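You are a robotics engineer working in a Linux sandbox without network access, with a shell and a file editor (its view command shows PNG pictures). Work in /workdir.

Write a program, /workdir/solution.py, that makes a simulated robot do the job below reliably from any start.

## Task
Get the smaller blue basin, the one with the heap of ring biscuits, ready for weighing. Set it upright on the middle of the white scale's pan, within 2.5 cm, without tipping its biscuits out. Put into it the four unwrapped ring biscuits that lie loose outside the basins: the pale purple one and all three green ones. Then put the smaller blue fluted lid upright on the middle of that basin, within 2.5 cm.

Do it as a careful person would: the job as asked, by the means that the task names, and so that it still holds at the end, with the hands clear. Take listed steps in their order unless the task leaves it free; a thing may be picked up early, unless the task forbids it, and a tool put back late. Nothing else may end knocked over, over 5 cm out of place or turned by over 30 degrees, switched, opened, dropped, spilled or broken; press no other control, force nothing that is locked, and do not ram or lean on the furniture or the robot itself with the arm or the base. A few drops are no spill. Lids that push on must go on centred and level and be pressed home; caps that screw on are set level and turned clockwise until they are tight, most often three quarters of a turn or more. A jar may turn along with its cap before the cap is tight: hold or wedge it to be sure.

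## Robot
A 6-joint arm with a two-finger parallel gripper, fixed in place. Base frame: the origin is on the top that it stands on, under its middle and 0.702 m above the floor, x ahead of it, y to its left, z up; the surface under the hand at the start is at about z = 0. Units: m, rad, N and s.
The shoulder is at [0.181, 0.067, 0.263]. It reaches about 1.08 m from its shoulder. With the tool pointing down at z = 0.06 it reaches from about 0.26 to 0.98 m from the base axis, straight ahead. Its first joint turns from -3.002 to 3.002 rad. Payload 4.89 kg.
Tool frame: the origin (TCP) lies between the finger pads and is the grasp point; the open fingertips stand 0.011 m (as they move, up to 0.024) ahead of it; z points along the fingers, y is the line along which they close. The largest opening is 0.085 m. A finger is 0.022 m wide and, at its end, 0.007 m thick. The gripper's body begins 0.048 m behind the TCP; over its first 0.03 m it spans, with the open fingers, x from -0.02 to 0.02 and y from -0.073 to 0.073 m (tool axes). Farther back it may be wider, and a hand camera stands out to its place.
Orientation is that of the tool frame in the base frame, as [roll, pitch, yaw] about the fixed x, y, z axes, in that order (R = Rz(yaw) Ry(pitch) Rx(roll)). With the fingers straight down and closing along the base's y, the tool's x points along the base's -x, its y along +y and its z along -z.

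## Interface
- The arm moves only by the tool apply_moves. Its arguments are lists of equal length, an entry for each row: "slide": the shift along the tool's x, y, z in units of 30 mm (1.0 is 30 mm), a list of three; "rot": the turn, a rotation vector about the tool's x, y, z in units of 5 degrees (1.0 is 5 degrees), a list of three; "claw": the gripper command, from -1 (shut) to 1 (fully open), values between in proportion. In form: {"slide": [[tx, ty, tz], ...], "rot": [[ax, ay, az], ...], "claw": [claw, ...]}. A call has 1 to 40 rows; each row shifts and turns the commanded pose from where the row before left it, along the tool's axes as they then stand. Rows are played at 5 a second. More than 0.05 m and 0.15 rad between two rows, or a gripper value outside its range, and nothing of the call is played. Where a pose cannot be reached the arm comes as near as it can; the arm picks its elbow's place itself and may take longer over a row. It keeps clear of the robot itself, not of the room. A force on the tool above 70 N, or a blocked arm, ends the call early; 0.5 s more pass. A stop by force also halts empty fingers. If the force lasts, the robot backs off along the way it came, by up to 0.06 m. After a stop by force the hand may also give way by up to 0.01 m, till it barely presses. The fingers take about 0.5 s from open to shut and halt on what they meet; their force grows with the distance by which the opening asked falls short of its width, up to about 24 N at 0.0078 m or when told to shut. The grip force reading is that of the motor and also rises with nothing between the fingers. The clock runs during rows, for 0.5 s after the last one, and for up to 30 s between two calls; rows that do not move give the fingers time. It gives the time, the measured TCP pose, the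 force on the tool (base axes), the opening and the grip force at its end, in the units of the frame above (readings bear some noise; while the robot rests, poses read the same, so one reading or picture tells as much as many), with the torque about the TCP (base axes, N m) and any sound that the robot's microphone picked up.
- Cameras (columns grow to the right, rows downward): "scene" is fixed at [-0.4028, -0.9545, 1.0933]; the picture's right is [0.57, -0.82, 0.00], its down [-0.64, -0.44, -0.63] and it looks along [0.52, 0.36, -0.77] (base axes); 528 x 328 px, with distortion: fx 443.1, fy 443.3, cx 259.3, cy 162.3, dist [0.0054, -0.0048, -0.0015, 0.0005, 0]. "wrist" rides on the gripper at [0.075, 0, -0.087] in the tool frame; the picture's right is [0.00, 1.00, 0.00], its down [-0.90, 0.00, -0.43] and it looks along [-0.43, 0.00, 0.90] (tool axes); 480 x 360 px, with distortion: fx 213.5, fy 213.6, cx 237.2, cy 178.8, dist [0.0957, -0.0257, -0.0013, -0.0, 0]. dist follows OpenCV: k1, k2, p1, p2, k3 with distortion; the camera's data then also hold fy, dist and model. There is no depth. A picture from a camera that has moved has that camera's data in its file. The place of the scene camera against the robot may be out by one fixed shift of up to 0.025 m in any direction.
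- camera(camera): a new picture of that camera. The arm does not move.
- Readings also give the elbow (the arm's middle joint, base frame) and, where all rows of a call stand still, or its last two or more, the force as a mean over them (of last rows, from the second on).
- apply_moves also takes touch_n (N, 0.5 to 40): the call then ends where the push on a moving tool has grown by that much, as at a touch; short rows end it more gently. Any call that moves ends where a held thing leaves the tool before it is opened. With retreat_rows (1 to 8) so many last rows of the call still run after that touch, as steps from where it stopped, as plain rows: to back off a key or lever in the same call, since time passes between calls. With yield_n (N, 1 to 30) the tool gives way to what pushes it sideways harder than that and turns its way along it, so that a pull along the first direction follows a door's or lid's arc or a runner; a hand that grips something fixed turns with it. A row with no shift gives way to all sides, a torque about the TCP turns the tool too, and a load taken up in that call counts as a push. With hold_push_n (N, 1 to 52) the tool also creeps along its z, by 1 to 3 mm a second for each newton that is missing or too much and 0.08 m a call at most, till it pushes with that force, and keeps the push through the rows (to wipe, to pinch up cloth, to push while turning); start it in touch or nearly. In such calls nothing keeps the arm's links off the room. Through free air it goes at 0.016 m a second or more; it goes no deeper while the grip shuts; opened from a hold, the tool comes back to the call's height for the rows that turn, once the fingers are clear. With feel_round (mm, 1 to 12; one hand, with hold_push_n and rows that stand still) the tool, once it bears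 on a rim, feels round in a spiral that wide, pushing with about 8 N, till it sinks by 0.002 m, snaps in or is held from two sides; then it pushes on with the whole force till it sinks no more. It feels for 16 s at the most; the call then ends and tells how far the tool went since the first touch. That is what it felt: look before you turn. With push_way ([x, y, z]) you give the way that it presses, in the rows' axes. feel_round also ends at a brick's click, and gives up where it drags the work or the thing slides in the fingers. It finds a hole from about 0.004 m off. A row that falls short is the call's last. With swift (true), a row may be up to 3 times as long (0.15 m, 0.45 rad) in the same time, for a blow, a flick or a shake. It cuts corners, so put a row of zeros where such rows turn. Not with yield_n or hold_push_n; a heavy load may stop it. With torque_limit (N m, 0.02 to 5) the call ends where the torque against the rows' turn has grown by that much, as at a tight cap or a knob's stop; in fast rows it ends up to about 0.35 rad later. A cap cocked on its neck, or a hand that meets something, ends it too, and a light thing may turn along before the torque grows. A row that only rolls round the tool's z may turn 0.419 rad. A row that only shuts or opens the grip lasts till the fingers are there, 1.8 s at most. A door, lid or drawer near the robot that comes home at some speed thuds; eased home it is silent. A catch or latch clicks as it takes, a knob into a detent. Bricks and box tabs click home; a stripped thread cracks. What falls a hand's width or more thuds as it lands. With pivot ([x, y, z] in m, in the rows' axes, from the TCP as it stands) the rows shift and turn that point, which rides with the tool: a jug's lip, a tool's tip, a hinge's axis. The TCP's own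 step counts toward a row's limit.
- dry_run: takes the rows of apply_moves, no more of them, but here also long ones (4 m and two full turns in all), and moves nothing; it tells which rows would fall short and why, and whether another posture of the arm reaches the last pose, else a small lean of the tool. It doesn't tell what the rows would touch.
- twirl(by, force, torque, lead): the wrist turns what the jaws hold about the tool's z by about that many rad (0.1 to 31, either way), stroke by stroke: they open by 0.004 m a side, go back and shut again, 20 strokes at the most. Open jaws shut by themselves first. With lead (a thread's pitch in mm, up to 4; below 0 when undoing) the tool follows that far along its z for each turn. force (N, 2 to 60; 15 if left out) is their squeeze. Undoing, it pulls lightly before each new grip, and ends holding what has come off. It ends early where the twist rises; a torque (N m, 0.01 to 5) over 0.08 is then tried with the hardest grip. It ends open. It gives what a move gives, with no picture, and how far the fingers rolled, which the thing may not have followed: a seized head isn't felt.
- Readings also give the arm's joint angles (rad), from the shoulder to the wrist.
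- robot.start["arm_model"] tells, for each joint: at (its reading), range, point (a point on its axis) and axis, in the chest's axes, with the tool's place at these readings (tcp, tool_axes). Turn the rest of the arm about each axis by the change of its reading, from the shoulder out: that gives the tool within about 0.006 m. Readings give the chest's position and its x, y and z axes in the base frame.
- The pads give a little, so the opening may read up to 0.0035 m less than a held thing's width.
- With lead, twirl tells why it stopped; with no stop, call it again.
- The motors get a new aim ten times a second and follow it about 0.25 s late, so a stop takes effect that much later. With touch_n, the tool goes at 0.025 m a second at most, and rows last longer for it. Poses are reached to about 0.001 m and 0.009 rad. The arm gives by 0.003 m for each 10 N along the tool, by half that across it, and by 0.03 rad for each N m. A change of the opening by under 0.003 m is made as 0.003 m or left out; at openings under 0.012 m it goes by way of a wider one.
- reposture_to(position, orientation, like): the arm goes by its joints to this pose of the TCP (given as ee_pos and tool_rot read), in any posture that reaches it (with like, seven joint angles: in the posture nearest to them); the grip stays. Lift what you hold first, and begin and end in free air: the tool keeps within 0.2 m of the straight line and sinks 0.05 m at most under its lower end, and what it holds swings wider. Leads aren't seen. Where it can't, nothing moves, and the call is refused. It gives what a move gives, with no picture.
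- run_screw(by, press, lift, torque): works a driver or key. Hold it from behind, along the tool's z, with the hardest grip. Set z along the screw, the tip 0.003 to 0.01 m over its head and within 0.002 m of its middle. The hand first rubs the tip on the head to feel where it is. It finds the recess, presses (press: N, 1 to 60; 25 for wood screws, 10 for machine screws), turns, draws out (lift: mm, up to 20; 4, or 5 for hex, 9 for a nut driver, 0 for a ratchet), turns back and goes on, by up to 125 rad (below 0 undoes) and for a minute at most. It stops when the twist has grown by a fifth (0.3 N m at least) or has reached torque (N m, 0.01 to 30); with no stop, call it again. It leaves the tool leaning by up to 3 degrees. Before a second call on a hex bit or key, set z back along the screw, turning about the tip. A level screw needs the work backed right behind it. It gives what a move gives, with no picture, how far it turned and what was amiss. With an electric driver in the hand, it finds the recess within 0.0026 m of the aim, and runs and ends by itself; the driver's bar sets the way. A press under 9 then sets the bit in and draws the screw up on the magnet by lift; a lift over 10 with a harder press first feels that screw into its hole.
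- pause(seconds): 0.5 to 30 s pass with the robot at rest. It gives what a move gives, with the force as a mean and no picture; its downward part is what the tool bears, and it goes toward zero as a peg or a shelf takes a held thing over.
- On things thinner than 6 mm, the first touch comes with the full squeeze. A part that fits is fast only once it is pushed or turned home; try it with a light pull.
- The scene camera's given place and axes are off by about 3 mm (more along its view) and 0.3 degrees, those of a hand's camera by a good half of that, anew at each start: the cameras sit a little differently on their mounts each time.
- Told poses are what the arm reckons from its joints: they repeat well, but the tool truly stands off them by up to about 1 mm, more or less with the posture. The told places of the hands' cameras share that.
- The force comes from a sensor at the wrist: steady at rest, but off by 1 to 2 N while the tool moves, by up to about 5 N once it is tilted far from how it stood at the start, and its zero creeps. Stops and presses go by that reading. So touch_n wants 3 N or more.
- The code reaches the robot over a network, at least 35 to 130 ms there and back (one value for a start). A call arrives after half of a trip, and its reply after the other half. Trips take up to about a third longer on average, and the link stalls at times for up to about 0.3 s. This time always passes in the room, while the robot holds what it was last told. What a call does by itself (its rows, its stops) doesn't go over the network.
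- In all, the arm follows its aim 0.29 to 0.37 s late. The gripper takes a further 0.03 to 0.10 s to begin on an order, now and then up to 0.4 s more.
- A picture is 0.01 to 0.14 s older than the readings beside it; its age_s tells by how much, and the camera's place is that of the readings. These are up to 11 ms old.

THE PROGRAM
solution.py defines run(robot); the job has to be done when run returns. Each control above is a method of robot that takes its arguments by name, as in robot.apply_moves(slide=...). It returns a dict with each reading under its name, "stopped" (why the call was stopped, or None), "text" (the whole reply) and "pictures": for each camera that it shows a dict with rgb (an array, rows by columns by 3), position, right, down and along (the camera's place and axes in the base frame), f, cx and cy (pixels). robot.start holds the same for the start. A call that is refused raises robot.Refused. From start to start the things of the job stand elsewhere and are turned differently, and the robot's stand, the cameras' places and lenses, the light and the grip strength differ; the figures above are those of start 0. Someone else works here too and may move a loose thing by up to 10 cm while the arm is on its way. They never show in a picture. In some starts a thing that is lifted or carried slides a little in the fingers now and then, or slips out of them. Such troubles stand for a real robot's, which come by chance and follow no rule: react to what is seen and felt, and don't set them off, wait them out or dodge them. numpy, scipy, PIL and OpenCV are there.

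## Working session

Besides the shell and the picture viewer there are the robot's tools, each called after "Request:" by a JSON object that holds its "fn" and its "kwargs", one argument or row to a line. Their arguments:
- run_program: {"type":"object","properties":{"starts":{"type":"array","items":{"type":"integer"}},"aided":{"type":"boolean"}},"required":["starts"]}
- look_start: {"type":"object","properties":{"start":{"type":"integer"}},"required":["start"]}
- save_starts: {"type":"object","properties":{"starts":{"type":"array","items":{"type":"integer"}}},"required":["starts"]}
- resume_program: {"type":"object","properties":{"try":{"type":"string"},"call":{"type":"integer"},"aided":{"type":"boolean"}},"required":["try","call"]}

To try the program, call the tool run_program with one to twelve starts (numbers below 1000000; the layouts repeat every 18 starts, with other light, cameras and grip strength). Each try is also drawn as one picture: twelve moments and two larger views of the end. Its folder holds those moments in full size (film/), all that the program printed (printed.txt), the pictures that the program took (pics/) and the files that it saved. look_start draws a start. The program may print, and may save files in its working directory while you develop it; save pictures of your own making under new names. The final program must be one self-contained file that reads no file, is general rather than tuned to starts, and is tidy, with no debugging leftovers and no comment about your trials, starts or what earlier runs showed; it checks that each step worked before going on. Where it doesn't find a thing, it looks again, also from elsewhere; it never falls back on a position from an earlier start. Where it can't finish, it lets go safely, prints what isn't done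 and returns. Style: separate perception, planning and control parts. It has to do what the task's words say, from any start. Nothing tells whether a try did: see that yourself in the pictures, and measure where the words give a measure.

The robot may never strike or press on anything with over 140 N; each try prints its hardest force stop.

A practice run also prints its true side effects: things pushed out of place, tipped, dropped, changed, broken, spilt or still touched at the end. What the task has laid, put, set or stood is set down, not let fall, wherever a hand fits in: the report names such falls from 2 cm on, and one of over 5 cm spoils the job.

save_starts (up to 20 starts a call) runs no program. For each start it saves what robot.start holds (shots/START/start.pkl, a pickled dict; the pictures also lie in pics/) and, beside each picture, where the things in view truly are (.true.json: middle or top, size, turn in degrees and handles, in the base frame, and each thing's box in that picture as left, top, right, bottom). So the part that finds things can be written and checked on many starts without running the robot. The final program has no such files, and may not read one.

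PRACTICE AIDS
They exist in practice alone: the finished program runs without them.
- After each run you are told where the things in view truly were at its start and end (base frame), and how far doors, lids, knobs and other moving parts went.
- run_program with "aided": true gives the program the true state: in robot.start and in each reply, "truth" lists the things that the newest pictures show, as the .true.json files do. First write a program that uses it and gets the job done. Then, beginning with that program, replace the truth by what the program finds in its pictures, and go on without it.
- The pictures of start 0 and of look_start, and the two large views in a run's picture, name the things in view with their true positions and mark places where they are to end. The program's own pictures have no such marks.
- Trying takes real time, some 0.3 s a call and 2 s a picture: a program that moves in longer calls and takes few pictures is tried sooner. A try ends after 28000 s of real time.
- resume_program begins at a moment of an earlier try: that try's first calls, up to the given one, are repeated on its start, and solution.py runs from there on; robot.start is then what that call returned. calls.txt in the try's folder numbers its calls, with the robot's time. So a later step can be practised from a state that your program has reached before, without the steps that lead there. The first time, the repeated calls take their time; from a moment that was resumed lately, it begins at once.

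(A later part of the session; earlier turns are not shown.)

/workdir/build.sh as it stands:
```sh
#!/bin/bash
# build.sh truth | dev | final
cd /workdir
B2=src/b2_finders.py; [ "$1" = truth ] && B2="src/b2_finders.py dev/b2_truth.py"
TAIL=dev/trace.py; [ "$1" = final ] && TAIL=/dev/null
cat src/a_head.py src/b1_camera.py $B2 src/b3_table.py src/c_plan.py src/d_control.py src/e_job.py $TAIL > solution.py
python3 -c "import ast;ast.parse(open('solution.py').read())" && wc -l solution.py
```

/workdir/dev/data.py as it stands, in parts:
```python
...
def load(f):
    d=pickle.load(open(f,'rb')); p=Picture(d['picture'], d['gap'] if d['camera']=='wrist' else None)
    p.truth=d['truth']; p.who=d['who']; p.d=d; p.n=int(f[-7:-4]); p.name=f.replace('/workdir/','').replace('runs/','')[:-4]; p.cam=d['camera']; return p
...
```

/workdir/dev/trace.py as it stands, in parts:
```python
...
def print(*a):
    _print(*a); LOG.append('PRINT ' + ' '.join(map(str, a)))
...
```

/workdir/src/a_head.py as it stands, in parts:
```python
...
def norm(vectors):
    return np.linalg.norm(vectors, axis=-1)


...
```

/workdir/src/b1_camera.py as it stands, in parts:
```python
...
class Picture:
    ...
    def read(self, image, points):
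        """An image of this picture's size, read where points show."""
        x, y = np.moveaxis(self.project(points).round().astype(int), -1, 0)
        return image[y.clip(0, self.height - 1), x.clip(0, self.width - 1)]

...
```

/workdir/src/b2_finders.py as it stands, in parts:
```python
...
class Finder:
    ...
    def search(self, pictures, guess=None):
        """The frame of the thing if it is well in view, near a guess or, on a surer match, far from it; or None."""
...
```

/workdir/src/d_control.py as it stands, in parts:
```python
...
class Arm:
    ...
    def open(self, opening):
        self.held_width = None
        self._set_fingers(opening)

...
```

```bash
cd /workdir && grep -n -B14 -A32 "slid" runs/052_start154/log.txt | cut -c1-220 | grep -v "confirm"
```

```text
47-37 t=64.6 _take_pair>go>follow rows=4 p=[0.3973, -0.4224, 0.1774] rpy=[-180.0, -13.0, -177.0] F=[0.2, 0.2, -0.7] T=[-0.05, 0.05, 0.04] gap=0.0852 sq=0.0  
48-38 picture wrist ['_check', '_take_pair', 'picture']
50-   search basin (0.6s): [ 0.344  -0.4426  0.0051] yaw 135.0 tilt 0.0 match 0.85 err [ 1.  -0.6  5.1] dyaw 0.0
51-39 t=67.3 _work_a_round>set_basin_on_scale>open rows=2 p=[0.3973, -0.4223, 0.1773] rpy=[-180.0, -13.0, -177.0] F=[0.5, -0.3, -0.8] T=[0.03, 0.1, 0.01] gap=0.0416 sq=0.1  
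52-41 t=70.7 set_basin_on_scale>reach>follow rows=12 p=[0.4129, -0.5112, 0.109] rpy=[145.0, 0.0, -135.0] F=[0.8, -0.7, -0.3] T=[0.13, 0.15, 0.02] gap=0.0416 sq=0.0  
53-42 picture wrist ['_take', 'glance', 'picture']
55-43 t=72.8 _take>go>follow rows=4 p=[0.4007, -0.5019, 0.0826] rpy=[145.0, 0.0, -135.0] F=[0.6, -0.4, -0.3] T=[0.09, 0.12, 0.04] gap=0.0416 sq=0.1  
56-44 t=75.2 set_basin_on_scale>_take>feel_toward rows=8 p=[0.389, -0.4895, 0.0578] rpy=[145.0, -0.0, -135.0] F=[1.0, -0.1, -0.2] T=[0.05, 0.15, 0.06] gap=0.0416 sq=0.1  
57-45 t=76.6 set_basin_on_scale>_take>grip_firmly rows=2 p=[0.389, -0.4897, 0.0581] rpy=[144.0, -0.0, -135.0] F=[1.6, -1.4, 1.7] T=[0.37, 0.37, 0.0] gap=0.0152 sq=32.2  
58-46 t=78.3 set_basin_on_scale>carry>follow rows=5 p=[0.3888, -0.489, 0.0858] rpy=[144.0, -0.0, -135.0] F=[1.8, 0.2, 2.4] T=[0.25, 0.56, -0.03] gap=0.0133 sq=32.5  
59-48 t=82.1 reach>carry>follow rows=5 p=[0.3596, -0.4859, 0.0892] rpy=[146.0, -1.0, -140.0] F=[13.3, 2.0, 9.9] T=[0.6, 0.39, -0.41] gap=0.0133 sq=32.7  
60-49 t=84.4 reach>carry>follow rows=8 p=[0.2911, -0.485, 0.0946] rpy=[150.0, -5.0, -148.0] F=[4.5, -0.5, 8.3] T=[0.66, 0.68, -0.19] gap=0.0156 sq=32.5  
61:PRINT Looking again, as what is held has slid in the fingers.
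62-50 t=86.2 _carry_to_bare_table>go>follow rows=5 p=[0.289, -0.4846, 0.1317] rpy=[152.0, -4.0, -148.0] F=[1.8, -0.7, -1.4] T=[0.05, 0.22, 0.06] gap=0.0137 sq=32.6  
63-52 t=88.3 reach>carry>follow rows=6 p=[0.3198, -0.4857, 0.1102] rpy=[149.0, -3.0, -144.0] F=[0.6, -0.9, -1.1] T=[0.06, 0.06, 0.0] gap=0.0137 sq=32.6  
64-53 t=89.9 let_go>_lower>feel_toward rows=28 p=[0.3196, -0.4857, 0.1003] rpy=[149.0, -3.0, -144.0] F=[1.8, -0.1, -0.5] T=[0.05, 0.18, 0.03] gap=0.0137 sq=32.3 stopped in row 5: the force on the tool changed by as much 
65-54 t=91.2 _draw_back>_release>open rows=2 p=[0.3196, -0.4857, 0.1002] rpy=[149.0, -3.0, -144.0] F=[1.3, -0.4, -1.1] T=[0.09, 0.21, 0.08] gap=0.0428 sq=0.3  
66-55 t=92.8 _draw_back>go>follow rows=4 p=[0.3369, -0.5045, 0.1431] rpy=[149.0, -3.0, -144.0] F=[0.8, 0.0, 0.0] T=[0.01, 0.13, 0.05] gap=0.0424 sq=0.0  
67-57 t=95.5 _take_pair>reach>follow rows=8 p=[0.3405, -0.434, 0.2107] rpy=[-180.0, -12.0, -153.0] F=[0.7, 0.1, -1.5] T=[-0.06, 0.13, 0.01] gap=0.0424 sq=0.1  
68-58 picture wrist ['_check', '_take_pair', 'picture']
69-59 t=97.2 _take_pair>go>follow rows=4 p=[0.3215, -0.3977, 0.2107] rpy=[-180.0, -12.0, -153.0] F=[0.6, -0.1, -1.0] T=[-0.04, 0.1, 0.01] gap=0.0424 sq=0.0  
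70-60 picture wrist ['_check', '_take_pair', 'picture']
72-   search basin (2.6s): [ 0.3126 -0.4283  0.0069] yaw 115.1 tilt 0.0 match 0.88 err [ 0.6 -1.3  8.9] dyaw 0.1
73-61 t=101.6 _work_a_round>set_basin_on_scale>open rows=2 p=[0.3215, -0.3978, 0.2107] rpy=[-180.0, -12.0, -153.0] F=[0.4, -0.3, -1.1] T=[0.0, 0.08, -0.02] gap=0.0424 sq=0.0  
74-63 t=104.2 set_basin_on_scale>reach>follow rows=8 p=[0.354, -0.5159, 0.1094] rpy=[145.0, -0.0, -155.0] F=[0.9, -0.1, 0.5] T=[0.02, 0.11, 0.06] gap=0.0424 sq=0.0  
75-64 picture wrist ['_take', 'glance', 'picture']
77-65 t=106.5 _take>go>follow rows=4 p=[0.3425, -0.5043, 0.0859] rpy=[145.0, 0.0, -155.0] F=[1.9, -0.3, 0.6] T=[0.06, 0.21, 0.14] gap=0.0424 sq=0.0  
78-66 t=108.8 set_basin_on_scale>_take>feel_toward rows=8 p=[0.3357, -0.4889, 0.0617] rpy=[145.0, 0.0, -155.0] F=[1.1, -0.4, 0.7] T=[0.05, 0.12, 0.08] gap=0.0424 sq=0.1  
79-67 t=110.3 set_basin_on_scale>_take>grip_firmly rows=2 p=[0.3349, -0.4892, 0.0622] rpy=[144.0, -0.0, -155.0] F=[2.0, 0.7, 2.5] T=[0.05, 0.25, -0.04] gap=0.0148 sq=32.9  
80-68 t=112.1 set_basin_on_scale>carry>follow rows=5 p=[0.3346, -0.4891, 0.0894] rpy=[145.0, 0.0, -155.0] F=[1.3, -0.5, -1.2] T=[0.04, 0.13, 0.08] gap=0.0148 sq=33.2  
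81-70 t=115.2 reach>carry>follow rows=6 p=[0.2975, -0.5109, 0.09] rpy=[148.0, -2.0, -163.0] F=[1.3, -0.9, -1.4] T=[0.12, 0.15, 0.05] gap=0.0148 sq=33.1  
82-71 t=117.3 reach>carry>follow rows=6 p=[0.2621, -0.5335, 0.1088] rpy=[151.0, -2.0, -172.0] F=[1.4, -0.9, -1.1] T=[0.08, 0.18, 0.08] gap=0.0148 sq=32.9  
83-72 t=119.2 reach>carry>follow rows=6 p=[0.2303, -0.56, 0.1098] rpy=[154.0, -2.0, 180.0] F=[1.3, -0.2, -0.4] T=[-0.01, 0.19, 0.06] gap=0.0148 sq=32.5  
84-73 t=121.5 reach>carry>follow rows=8 p=[0.1866, -0.6013, 0.1192] rpy=[156.0, -1.0, 167.0] F=[0.9, -0.4, -0.8] T=[0.03, 0.13, 0.02] gap=0.0148 sq=33.2  
85-74 t=123.7 reach>carry>follow rows=6 p=[0.161, -0.6327, 0.1202] rpy=[157.0, -0.0, 158.0] F=[0.8, -1.0, 0.1] T=[0.08, 0.16, 0.04] gap=0.0148 sq=33.1  
86-75 t=125.6 reach>carry>follow rows=6 p=[0.1387, -0.6641, 0.1193] rpy=[157.0, 1.0, 149.0] F=[1.0, -0.3, 0.1] T=[-0.01, 0.21, 0.01] gap=0.0148 sq=32.8  
87-76 t=127.9 reach>carry>follow rows=8 p=[0.1083, -0.7174, 0.1289] rpy=[155.0, 2.0, 136.0] F=[0.3, -0.3, 0.0] T=[0.01, 0.16, -0.03] gap=0.0148 sq=33.3  
88-77 t=129.9 reach>carry>follow rows=6 p=[0.0927, -0.753, 0.1293] rpy=[153.0, 3.0, 127.0] F=[0.5, -0.4, -0.1] T=[0.04, 0.2, -0.02] gap=0.0148 sq=33.1  
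89-78 t=131.8 reach>carry>follow rows=6 p=[0.0788, -0.7939, 0.1292] rpy=[150.0, 2.0, 118.0] F=[0.1, -0.1, 0.2] T=[0.02, 0.18, -0.05] gap=0.0148 sq=32.7  
90-79 t=133.8 reach>carry>follow rows=6 p=[0.0684, -0.8345, 0.1438] rpy=[147.0, 1.0, 110.0] F=[-0.1, -0.5, 0.8] T=[0.06, 0.19, -0.05] gap=0.0148 sq=32.6  
91-80 t=136.3 reach>carry>follow rows=8 p=[0.0629, -0.8565, 0.1255] rpy=[145.0, -0.0, 106.0] F=[0.4, -0.8, 0.0] T=[0.11, 0.19, 0.02] gap=0.0148 sq=33.3  
92-81 picture wrist ['set_basin_on_scale', 'glance', 'picture']
```

```bash
cd /workdir && cat > dev/carries.py <<'EOF'
import glob,re,sys,numpy as np
for d in sorted(sum([glob.glob('/workdir/runs/'+p+'_*') for p in sys.argv[2:]],[])):
    try: L=[l for l in open(d+'/log.txt').read().split('\n') if ' gap=' in l]
    except FileNotFoundError: continue
    k=0
    while k<len(L):
        if 'grip_firmly' in L[k] or 'grip_gently' in L[k]:
            kind='ring' if 'gently' in L[k] else 'basin' if 'basin_on_scale' in L[k] else 'lid'
            j=k+1
            while j<len(L) and '>open' not in L[j] and 'feel_toward' not in L[j] and 'bare_table' not in L[j]: j+=1
            g=np.array([float(re.search(r'gap=(\S+)',l).group(1)) for l in L[k:j]])*1000
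            F=np.array([eval(re.search(r'F=(\[.*?\])',l).group(1)) for l in L[k+1:j]])
            T=np.array([eval(re.search(r'T=(\[.*?\])',l).group(1)) for l in L[k+1:j]])
            if kind==sys.argv[1] and len(F)>1:
                print(d.split('/')[-1],'gap0',g[0].round(1),'dev',np.abs(g-g[0]).max().round(1),'dF',np.linalg.norm(np.diff(F,axis=0),axis=1).max().round(1),'dFz+',(F[:,2]-F[0,2]).max().round(1),'dT',np.linalg.norm(np.diff(T,axis=0),axis=1).max().round(2), g.round(1).tolist() if np.abs(g-g[0]).max()>0.35 else '')
            k=j
        k+=1
EOF
python3 dev/carries.py basin '01[5-9]' '02*' '03*' '04*' '05*' | cut -c1-200
```

```text
015_start15 gap0 14.7 dev 0.0 dF 0.9 dFz+ 0.0 dT 0.11 
015_start20 gap0 14.8 dev 0.4 dF 0.9 dFz+ 0.2 dT 0.11 [14.8, 15.2, 14.8, 14.8, 14.8, 14.8, 14.8]
015_start21 gap0 14.7 dev 0.0 dF 2.0 dFz+ 0.8 dT 0.33 
015_start22 gap0 14.8 dev 0.0 dF 1.1 dFz+ 0.3 dT 0.14 
015_start23 gap0 14.7 dev 0.2 dF 1.3 dFz+ 0.5 dT 0.22 
015_start24 gap0 14.7 dev 0.0 dF 1.5 dFz+ 1.0 dT 0.21 
015_start27 gap0 14.7 dev 0.0 dF 1.2 dFz+ 0.4 dT 0.17 
015_start28 gap0 16.5 dev 2.0 dF 1.1 dFz+ 2.7 dT 0.15 [16.5, 14.5, 14.5, 14.5, 14.5, 14.5]
015_start29 gap0 15.1 dev 0.0 dF 1.5 dFz+ 1.6 dT 0.21 
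015_start31 gap0 15.2 dev 0.0 dF 1.1 dFz+ 0.1 dT 0.19 
015_start32 gap0 14.7 dev 0.0 dF 1.0 dFz+ 1.2 dT 0.12 
015_start34 gap0 15.1 dev 0.0 dF 0.7 dFz+ 1.6 dT 0.1 
016_start30 gap0 14.7 dev 0.0 dF 1.1 dFz+ 1.5 dT 0.14 
016_start30 gap0 14.7 dev 0.0 dF 1.4 dFz+ 1.3 dT 0.14 
016_start36 gap0 14.8 dev 0.0 dF 0.9 dFz+ 0.9 dT 0.13 
016_start36 gap0 14.8 dev 0.0 dF 0.5 dFz+ 0.6 dT 0.09 
016_start43 gap0 15.2 dev 0.0 dF 1.0 dFz+ 1.0 dT 0.15 
016_start44 gap0 15.2 dev 0.0 dF 1.3 dFz+ 0.5 dT 0.21 
016_start44 gap0 14.7 dev 0.0 dF 1.2 dFz+ 0.7 dT 0.15 
016_start47 gap0 15.1 dev 0.0 dF 0.8 dFz+ 0.5 dT 0.09 
016_start53 gap0 14.7 dev 0.0 dF 0.9 dFz+ 0.9 dT 0.12 
018_start15 gap0 14.7 dev 0.0 dF 1.3 dFz+ 0.3 dT 0.13 
018_start15 gap0 14.7 dev 2.4 dF 7.3 dFz+ 6.1 dT 0.89 [14.7, 14.7, 12.3]
018_start28 gap0 15.5 dev 0.6 dF 1.2 dFz+ 0.0 dT 0.13 [15.5, 14.9, 14.9, 14.9, 14.9, 14.9]
018_start38 gap0 14.8 dev 0.0 dF 1.3 dFz+ 0.2 dT 0.17 
018_start38 gap0 14.8 dev 0.0 dF 1.2 dFz+ 1.8 dT 0.12 
018_start39 gap0 14.9 dev 0.0 dF 1.9 dFz+ 1.1 dT 0.26 
018_start40 gap0 14.8 dev 0.0 dF 0.9 dFz+ 0.2 dT 0.16 
018_start40 gap0 14.8 dev 0.0 dF 1.2 dFz+ 1.7 dT 0.12 
018_start41 gap0 15.6 dev 0.0 dF 2.0 dFz+ 3.3 dT 0.24 
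018_start43 gap0 15.2 dev 0.0 dF 0.9 dFz+ 0.6 dT 0.14 
018_start53 gap0 14.7 dev 14.7 dF 3.1 dFz+ 4.1 dT 0.65 [14.7, 14.7, 14.7, 14.7, 26.9, 26.9, 26.9, 12.3, 0.0]
021_start15 gap0 14.7 dev 14.7 dF 2.9 dFz+ 3.9 dT 0.31 [14.7, 14.7, 14.7, 26.7, 26.7, 26.7, 9.3, 0.0]
021_start42 gap0 15.2 dev 12.1 dF 11.5 dFz+ 15.4 dT 0.41 [15.2, 15.2, 15.2, 15.2, 15.2, 27.3, 27.3, 27.3, 13.3, 14.0, 14.0]
021_start42 gap0 15.2 dev 0.0 dF 0.8 dFz+ 0.8 dT 0.09 
021_start45 gap0 14.9 dev 14.9 dF 1.4 dFz+ 2.1 dT 0.16 [14.9, 14.9, 14.9, 27.2, 27.2, 27.2, 0.0]
021_start45 gap0 15.2 dev 0.8 dF 1.3 dFz+ 1.5 dT 0.1 [15.2, 14.4, 14.4, 14.4, 14.4]
021_start46 gap0 15.2 dev 12.1 dF 3.9 dFz+ 3.2 dT 0.74 [15.2, 15.2, 15.2, 15.2, 27.3, 27.3, 27.3, 9.9, 8.7]
021_start46 gap0 15.5 dev 0.0 dF 1.8 dFz+ 1.7 dT 0.2 
021_start46 gap0 16.1 dev 0.0 dF 1.9 dFz+ 2.0 dT 0.24 
021_start48 gap0 14.4 dev 14.4 dF 1.1 dFz+ 3.5 dT 0.1 [14.4, 14.8, 14.8, 14.8, 14.8, 27.2, 27.2, 27.2, 0.0]
021_start53 gap0 14.7 dev 14.7 dF 2.0 dFz+ 0.8 dT 0.1 [14.7, 14.7, 14.7, 27.3, 27.3, 26.9, 0.0]
021_start53 gap0 14.7 dev 0.0 dF 0.9 dFz+ 0.6 dT 0.1 
022_start33 gap0 14.7 dev 0.0 dF 1.1 dFz+ 0.6 dT 0.14 
022_start35 gap0 15.6 dev 0.4 dF 2.0 dFz+ 3.1 dT 0.23 [15.6, 15.6, 15.6, 15.6, 15.6, 15.6, 15.6, 15.2, 15.2, 15.2, 15.2, 15.2, 15.2, 15.2, 15.2, 15.2, 15.2, 15.2]
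022_start51 gap0 15.2 dev 0.0 dF 1.4 dFz+ 1.6 dT 0.16 
022_start57 gap0 16.0 dev 0.3 dF 1.0 dFz+ 1.0 dT 0.16 
022_start64 gap0 14.3 dev 0.6 dF 1.6 dFz+ 1.0 dT 0.23 [14.3, 14.9, 14.9, 14.9, 14.9, 14.9, 14.9, 14.9, 14.9, 14.9, 14.9, 14.9, 14.9]
022_start71 gap0 14.7 dev 0.0 dF 1.1 dFz+ 0.7 dT 0.14 
023_start15 gap0 14.7 dev 14.7 dF 1.2 dFz+ 1.2 dT 0.18 [14.7, 14.7, 14.7, 26.7, 26.7, 26.7, 0.0]
023_start15 gap0 14.7 dev 0.0 dF 1.2 dFz+ 1.5 dT 0.18 
023_start46 gap0 15.2 dev 15.2 dF 1.5 dFz+ 0.1 dT 0.18 [15.2, 15.2, 15.2, 15.2, 15.2, 15.2, 15.2, 15.2, 15.2, 15.2, 15.2, 15.2, 15.2, 27.3, 27.3, 27.3, 0.0]
023_start46 gap0 15.2 dev 0.0 dF 1.4 dFz+ 1.0 dT 0.13 
023_start53 gap0 15.0 dev 15.0 dF 1.3 dFz+ 1.5 dT 0.09 [15.0, 14.7, 14.7, 26.9, 26.9, 26.9, 0.0]
023_start53 gap0 16.4 dev 1.7 dF 1.1 dFz+ 0.6 dT 0.13 [16.4, 15.0, 15.0, 14.7, 14.7, 14.7, 14.7, 14.7, 14.7, 14.7, 14.7, 14.7, 14.7, 14.7, 14.7]
023_start55 gap0 15.2 dev 15.2 dF 1.1 dFz+ 2.0 dT 0.12 [15.2, 15.2, 15.2, 15.2, 15.2, 15.2, 27.6, 27.6, 27.3, 0.0]
023_start55 gap0 17.7 dev 0.3 dF 0.5 dFz+ 0.0 dT 0.09 
023_start58 gap0 14.8 dev 14.8 dF 1.2 dFz+ 1.9 dT 0.13 [14.8, 14.8, 14.8, 14.8, 14.8, 14.8, 27.2, 27.2, 27.2, 0.0]
023_start58 gap0 17.2 dev 0.4 dF 1.5 dFz+ 1.3 dT 0.16 [17.2, 17.6, 17.6, 17.6, 17.6, 17.6, 17.6, 17.6, 17.6]
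023_start58 gap0 18.8 dev 0.4 dF 1.1 dFz+ 0.6 dT 0.14 [18.8, 18.8, 19.2, 19.2]
042_start72 gap0 15.1 dev 0.0 dF 1.0 dFz+ 2.2 dT 0.16 
042_start74 gap0 14.8 dev 0.0 dF 1.4 dFz+ 2.3 dT 0.23 
042_start76 gap0 14.9 dev 0.0 dF 1.1 dFz+ 0.9 dT 0.15 
042_start78 gap0 15.0 dev 0.0 dF 1.8 dFz+ 2.7 dT 0.26 
042_start81 gap0 14.7 dev 0.0 dF 1.1 dFz+ 1.4 dT 0.11 
042_start85 gap0 14.8 dev 0.0 dF 1.1 dFz+ 1.7 dT 0.11 
051_start116 gap0 15.5 dev 0.0 dF 1.0 dFz+ 1.3 dT 0.11 
051_start118 gap0 15.1 dev 0.0 dF 1.3 dFz+ 0.0 dT 0.17 
051_start120 gap0 15.7 dev 0.0 dF 0.7 dFz+ 0.0 dT 0.1 
051_start125 gap0 14.8 dev 0.0 dF 1.0 dFz+ 0.7 dT 0.09 
051_start134 gap0 14.8 dev 0.0 dF 0.9 dFz+ 0.4 dT 0.14 
051_start180170 gap0 14.7 dev 0.0 dF 0.9 dFz+ 0.9 dT 0.13 
052_start134 gap0 14.8 dev 2.7 dF 9.0 dFz+ 9.1 dT 0.99 [14.8, 14.8, 13.3, 12.1, 12.1, 12.1, 12.1, 12.1, 12.1, 12.4, 12.1, 12.8, 12.1, 12.1, 12.1, 12.1, 12.1, 12.1, 12.1, 12.1]
052_start152 gap0 15.1 dev 0.0 dF 1.1 dFz+ 1.4 dT 0.14 
052_start154 gap0 15.2 dev 1.9 dF 13.8 dFz+ 7.5 dT 0.54 [15.2, 13.3, 13.3, 15.6]
052_start154 gap0 14.8 dev 0.0 dF 1.1 dFz+ 2.1 dT 0.11 
052_start156 gap0 14.9 dev 0.0 dF 1.3 dFz+ 1.0 dT 0.1 
```

```bash
cd /workdir && python3 dev/carries.py lid '01[5-9]' '02*' '03*' '04*' '05*' | cut -c1-200 | awk '{print}' | sort -k5 -n -r | head -30; echo; python3 dev/carries.py lid '01[5-9]' '02*' '03*' '04*' '05*' | awk '{print $3}' | sort -n | uniq -c | tr '\n' ';'; echo;  python3 dev/carries.py lid '01[5-9]' '02*' '03*' '04*' '05*' | sort -k7 -n -r | head -8 | cut -c1-150; echo;  python3 dev/carries.py ring '04*' '05*' | sort -k5 -n -r | head -12 | cut -c1-200; python3 dev/carries.py ring '04*' '05*' | sort -k7 -n -r | head -6 | cut -c1-200; grep -n "WIDTH" src/a_head.py
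```

```text
018_start41 gap0 26.5 dev 26.5 dF 0.8 dFz+ 0.8 dT 0.07 [26.5, 26.5, 26.5, 38.6, 38.6, 0.0]
018_start39 gap0 26.5 dev 26.5 dF 2.0 dFz+ 0.5 dT 0.25 [26.5, 26.5, 26.5, 26.5, 38.9, 38.9, 0.0]
018_start43 gap0 26.4 dev 26.4 dF 0.6 dFz+ 0.7 dT 0.04 [26.4, 26.4, 26.4, 26.4, 38.7, 38.7, 0.0]
018_start28 gap0 26.4 dev 26.4 dF 0.5 dFz+ 0.7 dT 0.05 [26.4, 26.4, 26.4, 26.4, 38.9, 38.9, 0.0]
018_start38 gap0 26.2 dev 26.2 dF 0.9 dFz+ 0.9 dT 0.13 [26.2, 26.2, 26.2, 38.0, 38.0, 0.0]
016_start30 gap0 26.2 dev 26.2 dF 1.0 dFz+ 1.7 dT 0.07 [26.2, 26.2, 26.2, 26.2, 38.1, 38.1, 0.0]
018_start41 gap0 26.5 dev 0.4 dF 1.2 dFz+ 1.1 dT 0.06 [26.5, 26.5, 26.1, 26.1]
052_start156 gap0 26.4 dev 0.0 dF 0.6 dFz+ 0.6 dT 0.07 
052_start154 gap0 26.4 dev 0.0 dF 1.0 dFz+ 0.9 dT 0.11 
052_start152 gap0 26.4 dev 0.0 dF 0.8 dFz+ 1.0 dT 0.08 
051_start180170 gap0 26.5 dev 0.0 dF 1.0 dFz+ 0.8 dT 0.09 
051_start125 gap0 26.5 dev 0.0 dF 1.0 dFz+ 0.1 dT 0.13 
051_start120 gap0 26.2 dev 0.0 dF 0.6 dFz+ 0.2 dT 0.05 
051_start118 gap0 26.4 dev 0.0 dF 1.0 dFz+ 0.7 dT 0.13 
051_start116 gap0 26.5 dev 0.0 dF 1.3 dFz+ 0.5 dT 0.19 
042_start85 gap0 26.5 dev 0.0 dF 0.6 dFz+ 0.0 dT 0.1 
042_start81 gap0 26.2 dev 0.0 dF 0.8 dFz+ 0.5 dT 0.1 
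042_start78 gap0 26.2 dev 0.0 dF 1.3 dFz+ 0.7 dT 0.16 
042_start76 gap0 26.4 dev 0.0 dF 0.7 dFz+ 0.4 dT 0.12 
042_start74 gap0 26.5 dev 0.0 dF 1.5 dFz+ 1.8 dT 0.13 
042_start72 gap0 26.5 dev 0.0 dF 0.9 dFz+ 1.0 dT 0.16 
023_start58 gap0 26.4 dev 0.0 dF 0.9 dFz+ 0.0 dT 0.09 
023_start55 gap0 26.4 dev 0.0 dF 0.6 dFz+ 0.7 dT 0.09 
023_start46 gap0 26.4 dev 0.0 dF 1.5 dFz+ 1.4 dT 0.12 
023_start15 gap0 26.4 dev 0.0 dF 1.2 dFz+ 1.1 dT 0.12 
022_start71 gap0 26.4 dev 0.0 dF 1.8 dFz+ 1.1 dT 0.16 
022_start64 gap0 26.5 dev 0.0 dF 1.1 dFz+ 1.2 dT 0.13 
022_start57 gap0 26.2 dev 0.0 dF 0.6 dFz+ 0.7 dT 0.07 
022_start51 gap0 26.4 dev 0.0 dF 1.6 dFz+ 0.8 dT 0.07 
022_start35 gap0 26.4 dev 0.0 dF 1.1 dFz+ 0.0 dT 0.09 

      7 26.2;      2 26.3;     26 26.4;     18 26.5;      1 27.4;
018_start39 gap0 26.5 dev 26.5 dF 2.0 dFz+ 0.5 dT 0.25 [26.5, 26.5, 26.5, 26.5, 38.9, 38.9, 0.0]
022_start71 gap0 26.4 dev 0.0 dF 1.8 dFz+ 1.1 dT 0.16 
022_start51 gap0 26.4 dev 0.0 dF 1.6 dFz+ 0.8 dT 0.07 
015_start21 gap0 26.4 dev 0.0 dF 1.6 dFz+ 0.9 dT 0.17 
042_start74 gap0 26.5 dev 0.0 dF 1.5 dFz+ 1.8 dT 0.13 
023_start46 gap0 26.4 dev 0.0 dF 1.5 dFz+ 1.4 dT 0.12 
015_start20 gap0 26.4 dev 0.0 dF 1.4 dFz+ 0.8 dT 0.21 
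051_start116 gap0 26.5 dev 0.0 dF 1.3 dFz+ 0.5 dT 0.19 

052_start152 gap0 33.7 dev 0.9 dF 1.0 dFz+ 0.9 dT 0.12 [33.7, 33.7, 33.2, 32.8, 32.8, 32.8, 32.8]
051_start118 gap0 36.4 dev 0.9 dF 1.4 dFz+ 1.3 dT 0.18 [36.4, 36.4, 36.4, 36.4, 36.4, 35.5, 35.5, 35.5, 35.5, 35.5]
051_start180170 gap0 33.6 dev 0.8 dF 1.2 dFz+ 0.8 dT 0.14 [33.6, 33.6, 33.2, 33.2, 33.2, 32.8, 32.8, 32.8]
042_start85 gap0 34.1 dev 0.8 dF 1.2 dFz+ 0.4 dT 0.14 [34.1, 34.1, 33.3, 33.3, 33.3, 33.3, 33.3, 33.3]
052_start156 gap0 36.3 dev 0.7 dF 0.8 dFz+ 1.6 dT 0.11 [36.3, 36.3, 35.6, 35.6, 35.6, 35.6, 35.6, 35.6, 35.6]
042_start85 gap0 36.4 dev 0.5 dF 1.6 dFz+ 0.8 dT 0.12 [36.4, 36.4, 36.4, 36.4, 36.4, 36.4, 36.4, 35.9, 35.9, 35.9]
052_start156 gap0 36.0 dev 0.4 dF 1.1 dFz+ 0.6 dT 0.1 [36.0, 36.0, 35.6, 35.6, 35.6, 35.6, 35.6, 35.6]
052_start156 gap0 36.0 dev 0.4 dF 0.8 dFz+ 0.6 dT 0.13 [36.0, 36.0, 36.0, 36.0, 36.0, 36.0, 36.0, 35.6, 35.6]
052_start154 gap0 36.4 dev 0.4 dF 1.3 dFz+ 1.1 dT 0.15 [36.4, 36.0, 36.0, 36.0, 36.0, 36.0, 36.0, 36.0]
051_start180170 gap0 36.7 dev 0.4 dF 0.8 dFz+ 0.9 dT 0.1 [36.7, 36.7, 36.7, 36.3, 36.3, 36.3, 36.3, 36.3]
052_start156 gap0 34.0 dev 0.3 dF 1.1 dFz+ 0.7 dT 0.16 
052_start154 gap0 33.1 dev 0.3 dF 1.7 dFz+ 0.9 dT 0.22 
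052_start154 gap0 33.1 dev 0.3 dF 1.7 dFz+ 0.9 dT 0.22 
042_start74 gap0 36.8 dev 0.0 dF 1.7 dFz+ 1.5 dT 0.27 
052_start154 gap0 36.4 dev 0.0 dF 1.6 dFz+ 0.4 dT 0.21 
051_start134 gap0 36.7 dev 0.3 dF 1.6 dFz+ 0.1 dT 0.16 
051_start116 gap0 36.7 dev 0.0 dF 1.6 dFz+ 1.3 dT 0.18 
042_start85 gap0 36.4 dev 0.5 dF 1.6 dFz+ 0.8 dT 0.12 [36.4, 36.4, 36.4, 36.4, 36.4, 36.4, 36.4, 35.9, 35.9, 35.9]
184:BASIN_PINCH_WIDTH = 0.015
195:LID_KNOB_WIDTH = 0.026
209:RING_WIDTHS = {"green": 0.0363, "purple": 0.0336}       # between the pads
```

```bash
cd /workdir && python3 - <<'EOF'
import pickle,numpy as np,cv2
ims=[pickle.load(open(f,'rb'))['picture']['rgb'] for f in ['runs/051_start134/p058.pkl','runs/052_start134/p058.pkl','runs/052_start154/p081.pkl']]
cv2.imwrite('view/a.png',np.hstack(ims)[...,::-1])
EOF
cat src/c_plan.py
```

```text
# ======================================================================================
# Planning
# ======================================================================================

class Kinematics:
    """The arm in the posture that it starts in: elbow up, wrist short of the tool.

    Tool poses are handled as rows of x, y, z, yaw and the two level parts of the lean.
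    Their yaw is unwound so that a blend of two rows keeps off the last joint's stops.
    """
    STRETCH_RESERVE = 0.009
    ROLL_RESERVE = 0.2

    def __init__(self, start):
        model = start["arm_model"]
        points = np.add(model["point"], start["chest position"])
        tcp = np.add(model["tcp"], start["chest position"])
        left, last_axis = np.array(model["axis"][1]), np.array(model["axis"][6])
        self.base = np.array([points[0, 0], points[0, 1], points[1, 2]])
        self.upper_arm = norm(np.cross(points[3] - points[1], left))
        self.forearm = norm(np.cross(points[4] - points[3], left))
        self.forearm_offset = (points[4] - self.base) @ left
        self.wrist_offset = (points[5] - self.base) @ left
        self.wrist_link = norm(np.cross(points[6] - points[5], last_axis))
        self.hand_length = (tcp - points[5]) @ last_axis
        self.roll_limit = model["range"][6][1] - self.ROLL_RESERVE

    def bearing(self, point):
        """The direction of a point from the first joint."""
        return np.arctan2(point[..., 1] - self.base[1], point[..., 0] - self.base[0])

    def swing(self, wrist):
        """The first joint's angle for a place of the wrist."""
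        distance = np.maximum(norm((wrist - self.base)[..., :2]), self.wrist_offset)
        return self.bearing(wrist) - np.arcsin(self.wrist_offset / distance)

    @staticmethod
    def least_swing(elbow_out, wrist_out):
        """How far the arm may swing toward the post on its stand, by how far out its bulky joints are."""
        return np.maximum(np.interp(elbow_out, (0.085, 0.12, 0.185, 0.29, 0.33), (-1.985, -1.88, -1.88, -2.04, -2.15)),
                          np.interp(wrist_out, (0.29, 0.4), (-1.835, -2.15)))

    def encode(self, frame):
        fingers = frame.axes[:, 2]
        lean = fingers[:2] / np.sinc(np.arccos(np.clip(-fingers[2], -1, 1)) / np.pi)
        upright = turn([-lean[1], lean[0], 0]) @ frame.axes
        neutral = self.swing(frame.origin - self.hand_length * fingers) + np.pi
        yaw = neutral + wrapped(np.arctan2(upright[1, 0], upright[0, 0]) - neutral)
        return np.array([*frame.origin, yaw, *lean])

    @staticmethod
    def axes(poses):
        lean = np.stack([poses[..., 5], -poses[..., 4], np.zeros_like(poses[..., 4])], axis=-1)
        return turn(lean) @ turn(poses[..., 3:4] * UP) @ np.diag([1.0, -1.0, -1.0])

    def solve(self, poses):
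        """For each pose: whether it is in reach, the last joint's angle, and balls round the links."""
        axes = self.axes(poses)
        fingers = axes[..., 2]
        wrist = poses[:, :3] - self.hand_length * fingers
        swing = self.swing(wrist)
        ahead, left = heading(swing), heading(swing + np.pi / 2)
        link = np.cross(fingers, left)
        link /= norm(link)[:, None]
        bend = wrist - self.wrist_link * link
        forearm_end = bend - (self.wrist_offset - self.forearm_offset) * left
        out, up = np.sum((bend - self.base) * ahead, axis=1), bend[:, 2] - self.base[2]
        span = np.hypot(out, up)
        cosine = (self.upper_arm ** 2 + span ** 2 - self.forearm ** 2) / (2 * self.upper_arm * span)
        rise = np.arctan2(up, out) + np.arccos(np.clip(cosine, -1, 1))
        elbow = (self.base + self.forearm_offset * left
                 + self.upper_arm * (np.cos(rise)[:, None] * ahead + np.sin(rise)[:, None] * UP))
        plain_roll = swing + np.pi - poses[:, 3]
        roll = np.arctan2(np.sum(link * axes[..., 1], axis=1), -np.sum(link * axes[..., 0], axis=1))
        roll = plain_roll + wrapped(roll - plain_roll)
        in_reach = ((span < self.upper_arm + self.forearm - self.STRETCH_RESERVE) & (out > 0.14) & (span > 0.17)
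                    & (np.abs(roll) < self.roll_limit) & (swing > self.least_swing(self.upper_arm * np.cos(rise), out)))
        centres = [wrist + 0.05 * fingers, wrist, wrist - 0.02 * fingers, (wrist + bend) / 2, bend,
                   bend - 0.02 * link, (bend + forearm_end) / 2, forearm_end - 0.02 * left]
        centres += [forearm_end + part * (elbow - forearm_end) for part in np.linspace(0, 0.75, 6)]
        return in_reach, roll, np.stack(centres, axis=1)


LINK_RADIUS = 0.048


def hand_balls(opening):
    """Balls (x, y, z, radius in the tool frame) that cover the gripper and its camera."""
    pad, tip = opening / 2, fingertip_reach(opening)
    finger = [(0.007, pad + 0.004, tip - 0.004, 0.0045), (0.006, pad + 0.005, tip - 0.018, 0.006),
              (0.005, pad + 0.010, tip - 0.034, 0.010), (0.006, pad + 0.020, tip - 0.051, 0.013),
              (0.005, 0.042 + pad / 3, tip - 0.070, 0.015), (0.003, 0.055, -0.068, 0.018)]
    balls = [(sx * x, sy * y, z, radius) for x, y, z, radius in finger for sx in (1, -1) for sy in (1, -1)]
    return np.array(balls + [(0, 0, -0.07, 0.025), (0, 0, -0.11, 0.045), (0, 0, -0.15, 0.048),
                             (0.078, 0, -0.097, 0.025), (0.05, 0, -0.125, 0.02), (-0.045, 0, -0.11, 0.03)])


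@dataclass
class Load:
    """A thing in the hand: its frame there, and the tool's frame when it was taken."""
    shape: Shape
    in_hand: Frame
    taken_at: Frame
    colour: str = "blue"

    def shell(self, tool):
        return (tool @ self.in_hand).place(self.shape.shell)

    def balls(self):
        points = self.in_hand.place(self.shape.shell[::3])
        return np.column_stack([points, np.full(len(points), 0.003)])


class Obstacles:
    """What stands on the table, for asking how near a ball comes to it."""

    def __init__(self, relief, extra=()):
        self.relief = relief
        self.tree = cKDTree(np.vstack([relief.surface_points(), [[0.0, 0.0, -1.0]], *extra]))

    def distance(self, points):
        near = self.tree.query(points, distance_upper_bound=0.15)[0].clip(max=0.15)
        top = self.relief.height_at(points)
        return np.where((top > 0) & (points[..., 2] < top), -near, near)

    def crowding(self, points):
        """For each point as seen from above, from zero to one: how little bare table there is round it."""
        return np.maximum(self.relief.crowding(points), self.tree.query(at_height(points, 0.03))[0] < 0.03)


class Planner:
    """Chooses poses and paths of the hand that are in reach and clear of the room."""
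    RISES = np.concatenate([np.arange(0, 0.12, 0.01), np.arange(0.12, 0.42, 0.03)])

    def __init__(self, kinematics):
        self.kinematics = kinematics

    def clearance(self, poses, balls, obstacles):
        """The room left round hand and arm at each pose; minus infinity where it is out of reach.

        The links feel no touch, so only a part of their room counts.
        """
        in_reach, _, links = self.kinematics.solve(poses)
        hand = poses[:, None, :3] + balls[:, :3] @ self.kinematics.axes(poses).transpose(0, 2, 1)
        spare = obstacles.distance(links).min(axis=1) - LINK_RADIUS
        room = np.minimum((obstacles.distance(hand) - balls[:, 3]).min(axis=1),
                          np.maximum(spare - 0.015, spare / 2 - 0.003))
        return np.where(in_reach, room, -np.inf)

    def rank(self, start, options, balls, obstacles, margin):
        """Sort options, each a cost and the frames that it passes, and drop the impossible ones.

        Too little room, much turning and the last joint's stops add to the cost.
        """
        poses = np.array([[self.kinematics.encode(frame) for frame in frames] for _, frames in options])
        room = self.clearance(poses.reshape(-1, 6), balls, obstacles).reshape(len(options), -1).min(axis=1)
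        roll = np.abs(self.kinematics.solve(poses.reshape(-1, 6))[1]).reshape(len(options), -1).max(axis=1)
        here = self.kinematics.encode(start)
        turning = np.abs(np.diff(poses[..., 3], prepend=here[3])).sum(axis=1)
        costs = ([cost for cost, _ in options] + 5 * np.clip(1 - room / margin, 0, None) + 0.04 * roll ** 2
                 + 0.15 * turning + 0.5 * norm(poses[:, 0, :3] - here[:3]))
        return [options[k][1] for k in np.argsort(costs) if room[k] > 0]

    def routes(self, start, goal, balls, obstacles, margin, carrying=False):
        """Paths of poses that rise just enough to clear what lies between two frames, the best first.

        A load stays low, and over bare table where a modest detour allows it.
        """
        first, last = self.kinematics.encode(start), self.kinematics.encode(goal)
        chord = last - first
        count = int(max(norm(chord[:3]) / 0.02, norm(chord[3:]) / 0.1, 1)) + 1
        parts = np.linspace(0, 1, count + 1)[:, None]
        sideways = np.array([-chord[1], chord[0], 0, 0, 0, 0])
        ends = self.clearance(np.array([first, last]), balls, obstacles).clip(0, margin) - 1e-6
        found = []
        for bow in (0, 0.12, -0.12, 0.24, -0.24, 0.36, -0.36):
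            line = first + parts * chord + bow * 4 * parts * (1 - parts) * sideways
            if carrying:
                line[1:-1, 2] = min(first[2], last[2])
            along = np.concatenate([[0], np.cumsum(norm(np.diff(line[:, :2], axis=0)))])
            wanted = np.minimum(margin, np.minimum(ends[0] + along, ends[1] + along[-1] - along))
            path = self._raised(line, along, wanted, balls, obstacles)
            if path is not None:
                cost = (along[-1] + 2 * np.mean(path[:, 2] - line[:, 2])
                        + 2 * carrying * obstacles.crowding(line[:, :2]).mean())
                found.append((cost, np.vstack([first, path, last])))
        return [path for _, path in sorted(found, key=lambda route: route[0])]

    def _raised(self, line, along, wanted, balls, obstacles):
        """The line with each pose raised till it has the wanted room, evened out to gentle slopes."""
        need = np.full(len(line), np.nan)
        need[[0, -1]] = 0
        for rise in self.RISES:
            left = np.flatnonzero(np.isnan(need))
            if not len(left):
                break
            room = self.clearance(line[left] + rise * np.eye(6)[2], balls, obstacles)
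            need[left[room >= wanted[left]]] = rise
        if np.isnan(need).any():
            return None
        heights = line[:, 2] + ndimage.maximum_filter1d(need, 3)
        path = line.copy()
        path[:, 2] = (heights - np.abs(along[:, None] - along)).max(axis=1)
        return path if self.kinematics.solve(path)[0][1:-1].all() else None

    def view_options(self, target, height, baseline):
        """Pairs of tool frames, side by side, from which the hand camera looks down at a target."""
        above_axis = np.radians(13)
        options = []
        for yaw in self.kinematics.bearing(target) + np.pi + np.radians(np.arange(-120, 121, 30)):
            for slant in np.radians([0, 10, 20, 30, 40]):
                frame = hand_frame(np.zeros(3), yaw, CAMERA_SLANT - above_axis - slant)
                camera = target + height * (np.tan(slant) * heading(yaw) + UP)
                frame = frame.shifted(camera - frame.place(CAMERA_PLACE))
                sides = [frame.shifted(way * baseline / 2 * frame.axes[:, 1]) for way in (1, -1)]
                options += [(3 * slant ** 2, sides), (3 * slant ** 2, sides[::-1])]
        return options

    @staticmethod
    def ring_options(ring, failed_grips):
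        """Ways to take a ring by its outside, from the hover frame down to the gripping frame.

        The hand leans only about the line along which it shuts, so the pads stay upright,
        and the lower corner of the fingertips ends just over the table. Shutting along the
        line of a grip that has failed costs more.
        """
        options = []
        for pitch in np.radians([0, 8, -8, 16, -16, 24, -24, 32, -32, 38, -38]):
            sine, cosine = abs(np.sin(pitch)), np.cos(pitch)
            across = min(0.012 * sine, 0.006)
            behind_tip = (RING.edge_z - 0.002 - (0.011 - across) * sine) / cosine
            contact = [np.sign(pitch) * -across, 0, fingertip_reach(2 * RING_RADIUS) - behind_tip]
            for yaw in np.radians(np.arange(0, 360, 15)):
                frame = hand_frame(np.zeros(3), yaw, pitch)
                grip = frame.shifted(ring.place(RING.edge_z * UP) - frame.place(contact))
                cost = 4 * pitch ** 2 + sum(1.5 * (grip.axes[:, 1] @ old.axes[:, 1]) ** 8 for old in failed_grips)
                options.append((cost, [grip.backed_off(0.05), grip.backed_off(0.025), grip.shifted(0.03 * UP), grip]))
        return options

    @staticmethod
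    def basin_options(basin, pan):
        """Ways to pinch a long wall and set the basin along the scale.

        The outer fingertip props the wall from under the flange, so the basin cannot droop.
        Each way goes through the hover frame, the gripping frame and the frame at the scale.
        """
        options = []
        for way in (1, -1):
            pinch = hand_frame(BASIN_PINCH, way * np.pi / 2, roll=way * BASIN_PINCH_LEAN)
            for wall in (Frame.level(np.zeros(3), 0), HALF_TURN):
                for berth in (pan, pan @ HALF_TURN):
                    grip = basin @ wall @ pinch
                    options.append((0, [grip.backed_off(0.06), grip, berth @ wall @ pinch]))
        return options

    @staticmethod
    def lid_options(lid, basin):
        """Ways to take the lid's knob and seat the lid, through the same three frames."""
        knob = (LID_DOME_Z + fingertip_reach(LID_KNOB_WIDTH)) * UP
        seat = basin.shifted(BASIN_LEDGE_Z * basin.axes[:, 2])
        options = []
        for quarter in range(4):
            pinch = hand_frame(knob, quarter * np.pi / 2)
            for berth in (seat, seat @ HALF_TURN):
                options.append((0.5 * (quarter % 2), [(lid @ pinch).backed_off(0.06), lid @ pinch, berth @ pinch]))
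        return options

    @staticmethod
    def way_out(lid, basin):
        """The level shift that takes the lid out from under the basin's flange."""
        away = (lid.origin - basin.origin) * (1, 1, 0)
        for shift in np.arange(0, 0.1, 0.004)[:, None] * away / max(norm(away), 1e-6):
            if outside_box(basin.local(LID.edge(lid) + shift), BASIN.halves).min() > 0.01:
                return shift
        return np.zeros(3)

    @staticmethod
    def resting_options(here, taken_at):
        """Ways to set a load down between here and where it was taken, the nearer the better."""
        options = []
        for part in np.linspace(0, 1, 11):
            bend = Rotation.from_matrix(taken_at.axes @ here.axes.T).as_rotvec()
            place = taken_at.origin + (1 - part) * (here.origin - taken_at.origin) * (1, 1, 0)
            rest = Frame(place + 0.012 * UP, turn(part * bend) @ here.axes)
            options.append((3 * part, [rest.shifted(0.04 * UP), rest]))
        return options

    @staticmethod
    def drop_options(basin, heap, ring_in_hand):
        """Ways to set a held ring down on the heap; the lower it comes to lie, the better."""
        pad = RING_RADIUS + 0.005
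        tips = [(x, y, fingertip_reach(2 * RING_RADIUS)) for x in (-0.008, 0.008) for y in (-pad, pad)]
        options = []
        for way in (1, -1):
            for along in np.linspace(-0.05, 0.05, 11):
                lean = way * np.clip(6 * (abs(along) - 0.02), 0, None) * np.sign(along)
                hand = hand_frame(np.zeros(3), np.arccos(way), roll=lean)
                ring = hand @ ring_in_hand
                lowest = np.vstack([ring.place(RING.shell), hand.place(tips)])
                middle = ring.place(RING.edge_z * UP)
                for across in np.linspace(-0.027, 0.027, 7):
                    shift = np.array([across - middle[0], along - middle[1], 0])
                    floor = np.maximum(heap.height_at(lowest + shift), BASIN_FLOOR_Z)
                    rest = hand.shifted(shift + UP * (np.max(floor - lowest[:, 2]) + 0.002))
                    over = rest.shifted(UP * (BASIN_RIM_Z + 0.02 - rest.origin[2] - lowest[:, 2].min()))
                    options.append((150 * (rest.origin[2] + middle[2]) + 2 * lean ** 2, [basin @ over, basin @ rest]))
        return options
```

View /workdir/view/a.png

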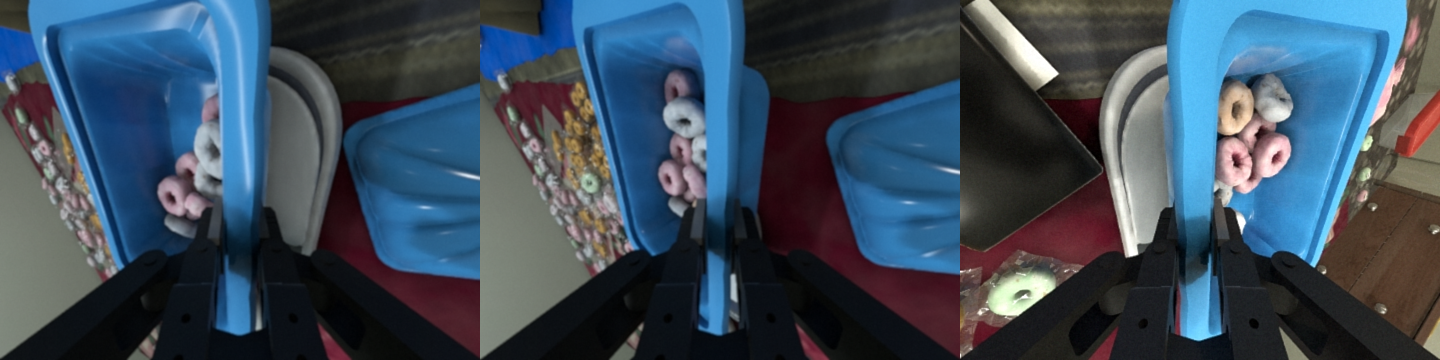

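```bash
cd /workdir && cat dev/replay.py | head -60; cat faults.sh; cat dev/faults.py | head -70; grep -n "held_width" src/*.py
```

```text
import sys; sys.path.insert(0,'/workdir/dev')
from data import *
import solution as S
def replay(run,upto):
    """the table's record as the scout would have it after call upto"""
    k=int(run.split('start')[1]); kin=Kinematics(pickle.load(open(f'/workdir/shots/{k%18}/start.pkl','rb')))
    T=Table(); sc=Scout(None,Planner(kin),None,T)
    for g in groups(run):
        if g[0].n>upto: break
        if len(g)==2:
            for sh in (SCALE,BASIN,LID):
                f=true_frame(sh,g[1].truth)
                if f and (g[0].who[0]=='_check' or sh not in T.places): T.note(sh,f)
            if g[0].camera.origin[2]>0.42 or g[0].who[0]=='_check_ring': sc._note_rings(g)
            pts,noise=stereo_points(*g); T.absorb(g[0],pts,noise)
            if g[0].who[0]=='_check' and BASIN in T.places and g[0].shows(T.places[BASIN].origin): T.heap=Heap.seen(T.places[BASIN],g[0],pts,noise)
        elif g[0].cam=='scene':
            for sh in (SCALE,BASIN,LID):
                f=true_frame(sh,g[0].truth)
                if f and sh not in T.places: T.note(sh,f)
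        last=g[-1]
    return kin,T,Frame(np.array(last.d['ee_pos']),Rotation.from_euler('xyz',last.d['tool_rot']).as_matrix())
def draw(T,centre,half=70,scale=4,top=0.35,padded=True):
    H=(T.relief.padded() if padded else T.relief).heights; c=T.relief._cells(centre); sl=np.s_[c[0]-half:c[0]+half,c[1]-half:c[1]+half]
    im=cv2.applyColorMap((H[sl]/top*255).clip(0,255).astype(np.uint8),cv2.COLORMAP_TURBO); u=np.isinf(T.relief.noise[sl]); im[u]=im[u]//2+60
    im=cv2.resize(im,None,fx=scale,fy=scale,interpolation=0)
    px=lambda q:(int(((q[1]+1.3)/.005-c[1]+half)*scale),int(((q[0]+1.3)/.005-c[0]+half)*scale))
    for sh,f in T.places.items():
        for q in sh.edge(f): cv2.circle(im,px(q),1,(255,255,255),-1)
    cv2.circle(im,px(centre),int(0.018/.005*scale),(255,0,255),1)
    return im
def why(kin,T,options,without,gap):
    pl=Planner(kin); ob=Obstacles(T.relief.padded(),T.solids(*without)); balls=hand_balls(gap); out=[]
    for c,frames in options:
        P=np.array([kin.encode(f) for f in frames]); ok,roll,links=kin.solve(P)
        hand=P[:,None,:3]+balls[:,:3]@kin.axes(P).transpose(0,2,1)
        h=ob.distance(hand)-balls[:,3]; l=ob.distance(links)-LINK_RADIUS-0.015
        out.append(dict(cost=c,ok=ok,roll=roll.round(1),hand=h.min(1).round(3),hb=h.argmin(1),link=l.min(1).round(3),lb=l.argmin(1),swing=kin.swing(links[:,1]).round(2),room=min(h.min(),l.min()) if ok.all() else -9,P=P))
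    return out
#!/bin/bash
# faults.sh COUNT kind...
cd /workdir; n=$1; shift; ./build.sh dev; cat dev/faults.py >> solution.py
echo "FAULT_COUNT = $n; FAULT_KINDS = '$*'.split()" >> solution.py


# ---- fault injection (development only) ----
_run2 = run
def run(robot):
    rng = np.random.default_rng(int(np.asarray(robot.start['pictures']['wrist']['rgb']).sum()))
    KINDS = FAULT_KINDS
    plan = {k: True for k in rng.choice(KINDS, min(FAULT_COUNT, len(KINDS)), replace=False)}
    ring_no = {'slip': rng.integers(4), 'move': rng.integers(4)}; count = Counter()
    _print('faults', [str(k) for k in plan])
    def away():
        return rng.uniform(0.03, 0.1) * heading(np.array(rng.uniform(0, 6.28)))
    def fire(kind, text=''):
        if plan.get(kind):
            plan[kind] = False; LOG.append(f'PRINT FAULT {kind} {text}'); return True
    sb, tr, pl, carry = Handler.set_basin_on_scale, Handler.take_ring, Handler.put_lid_on_basin, Arm.carry
    def shift(self, shape, kind):
        d = away()
        if fire(kind, np.round(d, 3)): self.table.places[shape] = self.table.places[shape].shifted(d)
    def set_basin_on_scale(self):
        shift(self, BASIN, 'move_basin'); shift(self, SCALE, 'move_scale'); sb(self)
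    def take_ring(self, ring):
        count['ring'] += 1; d = away()
        if count['ring'] > ring_no['move'] and fire('move_ring', np.round(d, 3)): ring.frame = ring.frame.shifted(d)
        tr(self, ring)
    def put_lid_on_basin(self):
        shift(self, LID, 'move_lid'); pl(self)
    def carry_(self, path, step):
        w = self.held_width; kind = 'slip_basin' if w < 0.02 else 'slip_lid' if w < 0.03 else 'slip_ring'
        if len(path) > 4 and plan.get(kind) and (kind != 'slip_ring' or count['ring'] > ring_no['slip']):
            k = int(rng.integers(2, len(path) + 1)); carry(self, path[:k], step)
            fire(kind, f'{k}/{len(path)} at {np.round(self.frame.origin,3)}')
            asked, self.held_width = self.opening, None
            self._set_fingers(w + 0.012); self._set_fingers(w + 0.012)
            if kind == 'slip_basin': self.go(self.frame.backed_off(0.02))
            self.held_width = w; self._set_fingers(asked)
            return carry(self, np.vstack([self.line(), path[k - 1:]]), step)
        carry(self, path, step)
    Handler.set_basin_on_scale, Handler.take_ring, Handler.put_lid_on_basin, Arm.carry = set_basin_on_scale, take_ring, put_lid_on_basin, carry_
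    _run2(robot)
src/d_control.py:23:        self.held_width = None              # the gap when something was gripped
src/d_control.py:69:            before, self.held_width = self.held_width, self.gap
src/d_control.py:86:        self.held_width = None
src/d_control.py:101:        self.held_width = self.gap
src/d_control.py:139:            if self.held_width and (self.gap < self.held_width / 2 or self.squeeze < self.LEAST_SQUEEZE / 2
src/d_control.py:141:                self.held_width = None
src/e_job.py:340:            frame, fell = (self.arm.frame @ load.in_hand).levelled(), self.arm.held_width is None
src/e_job.py:350:        if self.arm.held_width:
src/e_job.py:357:        if self.arm.held_width:
```

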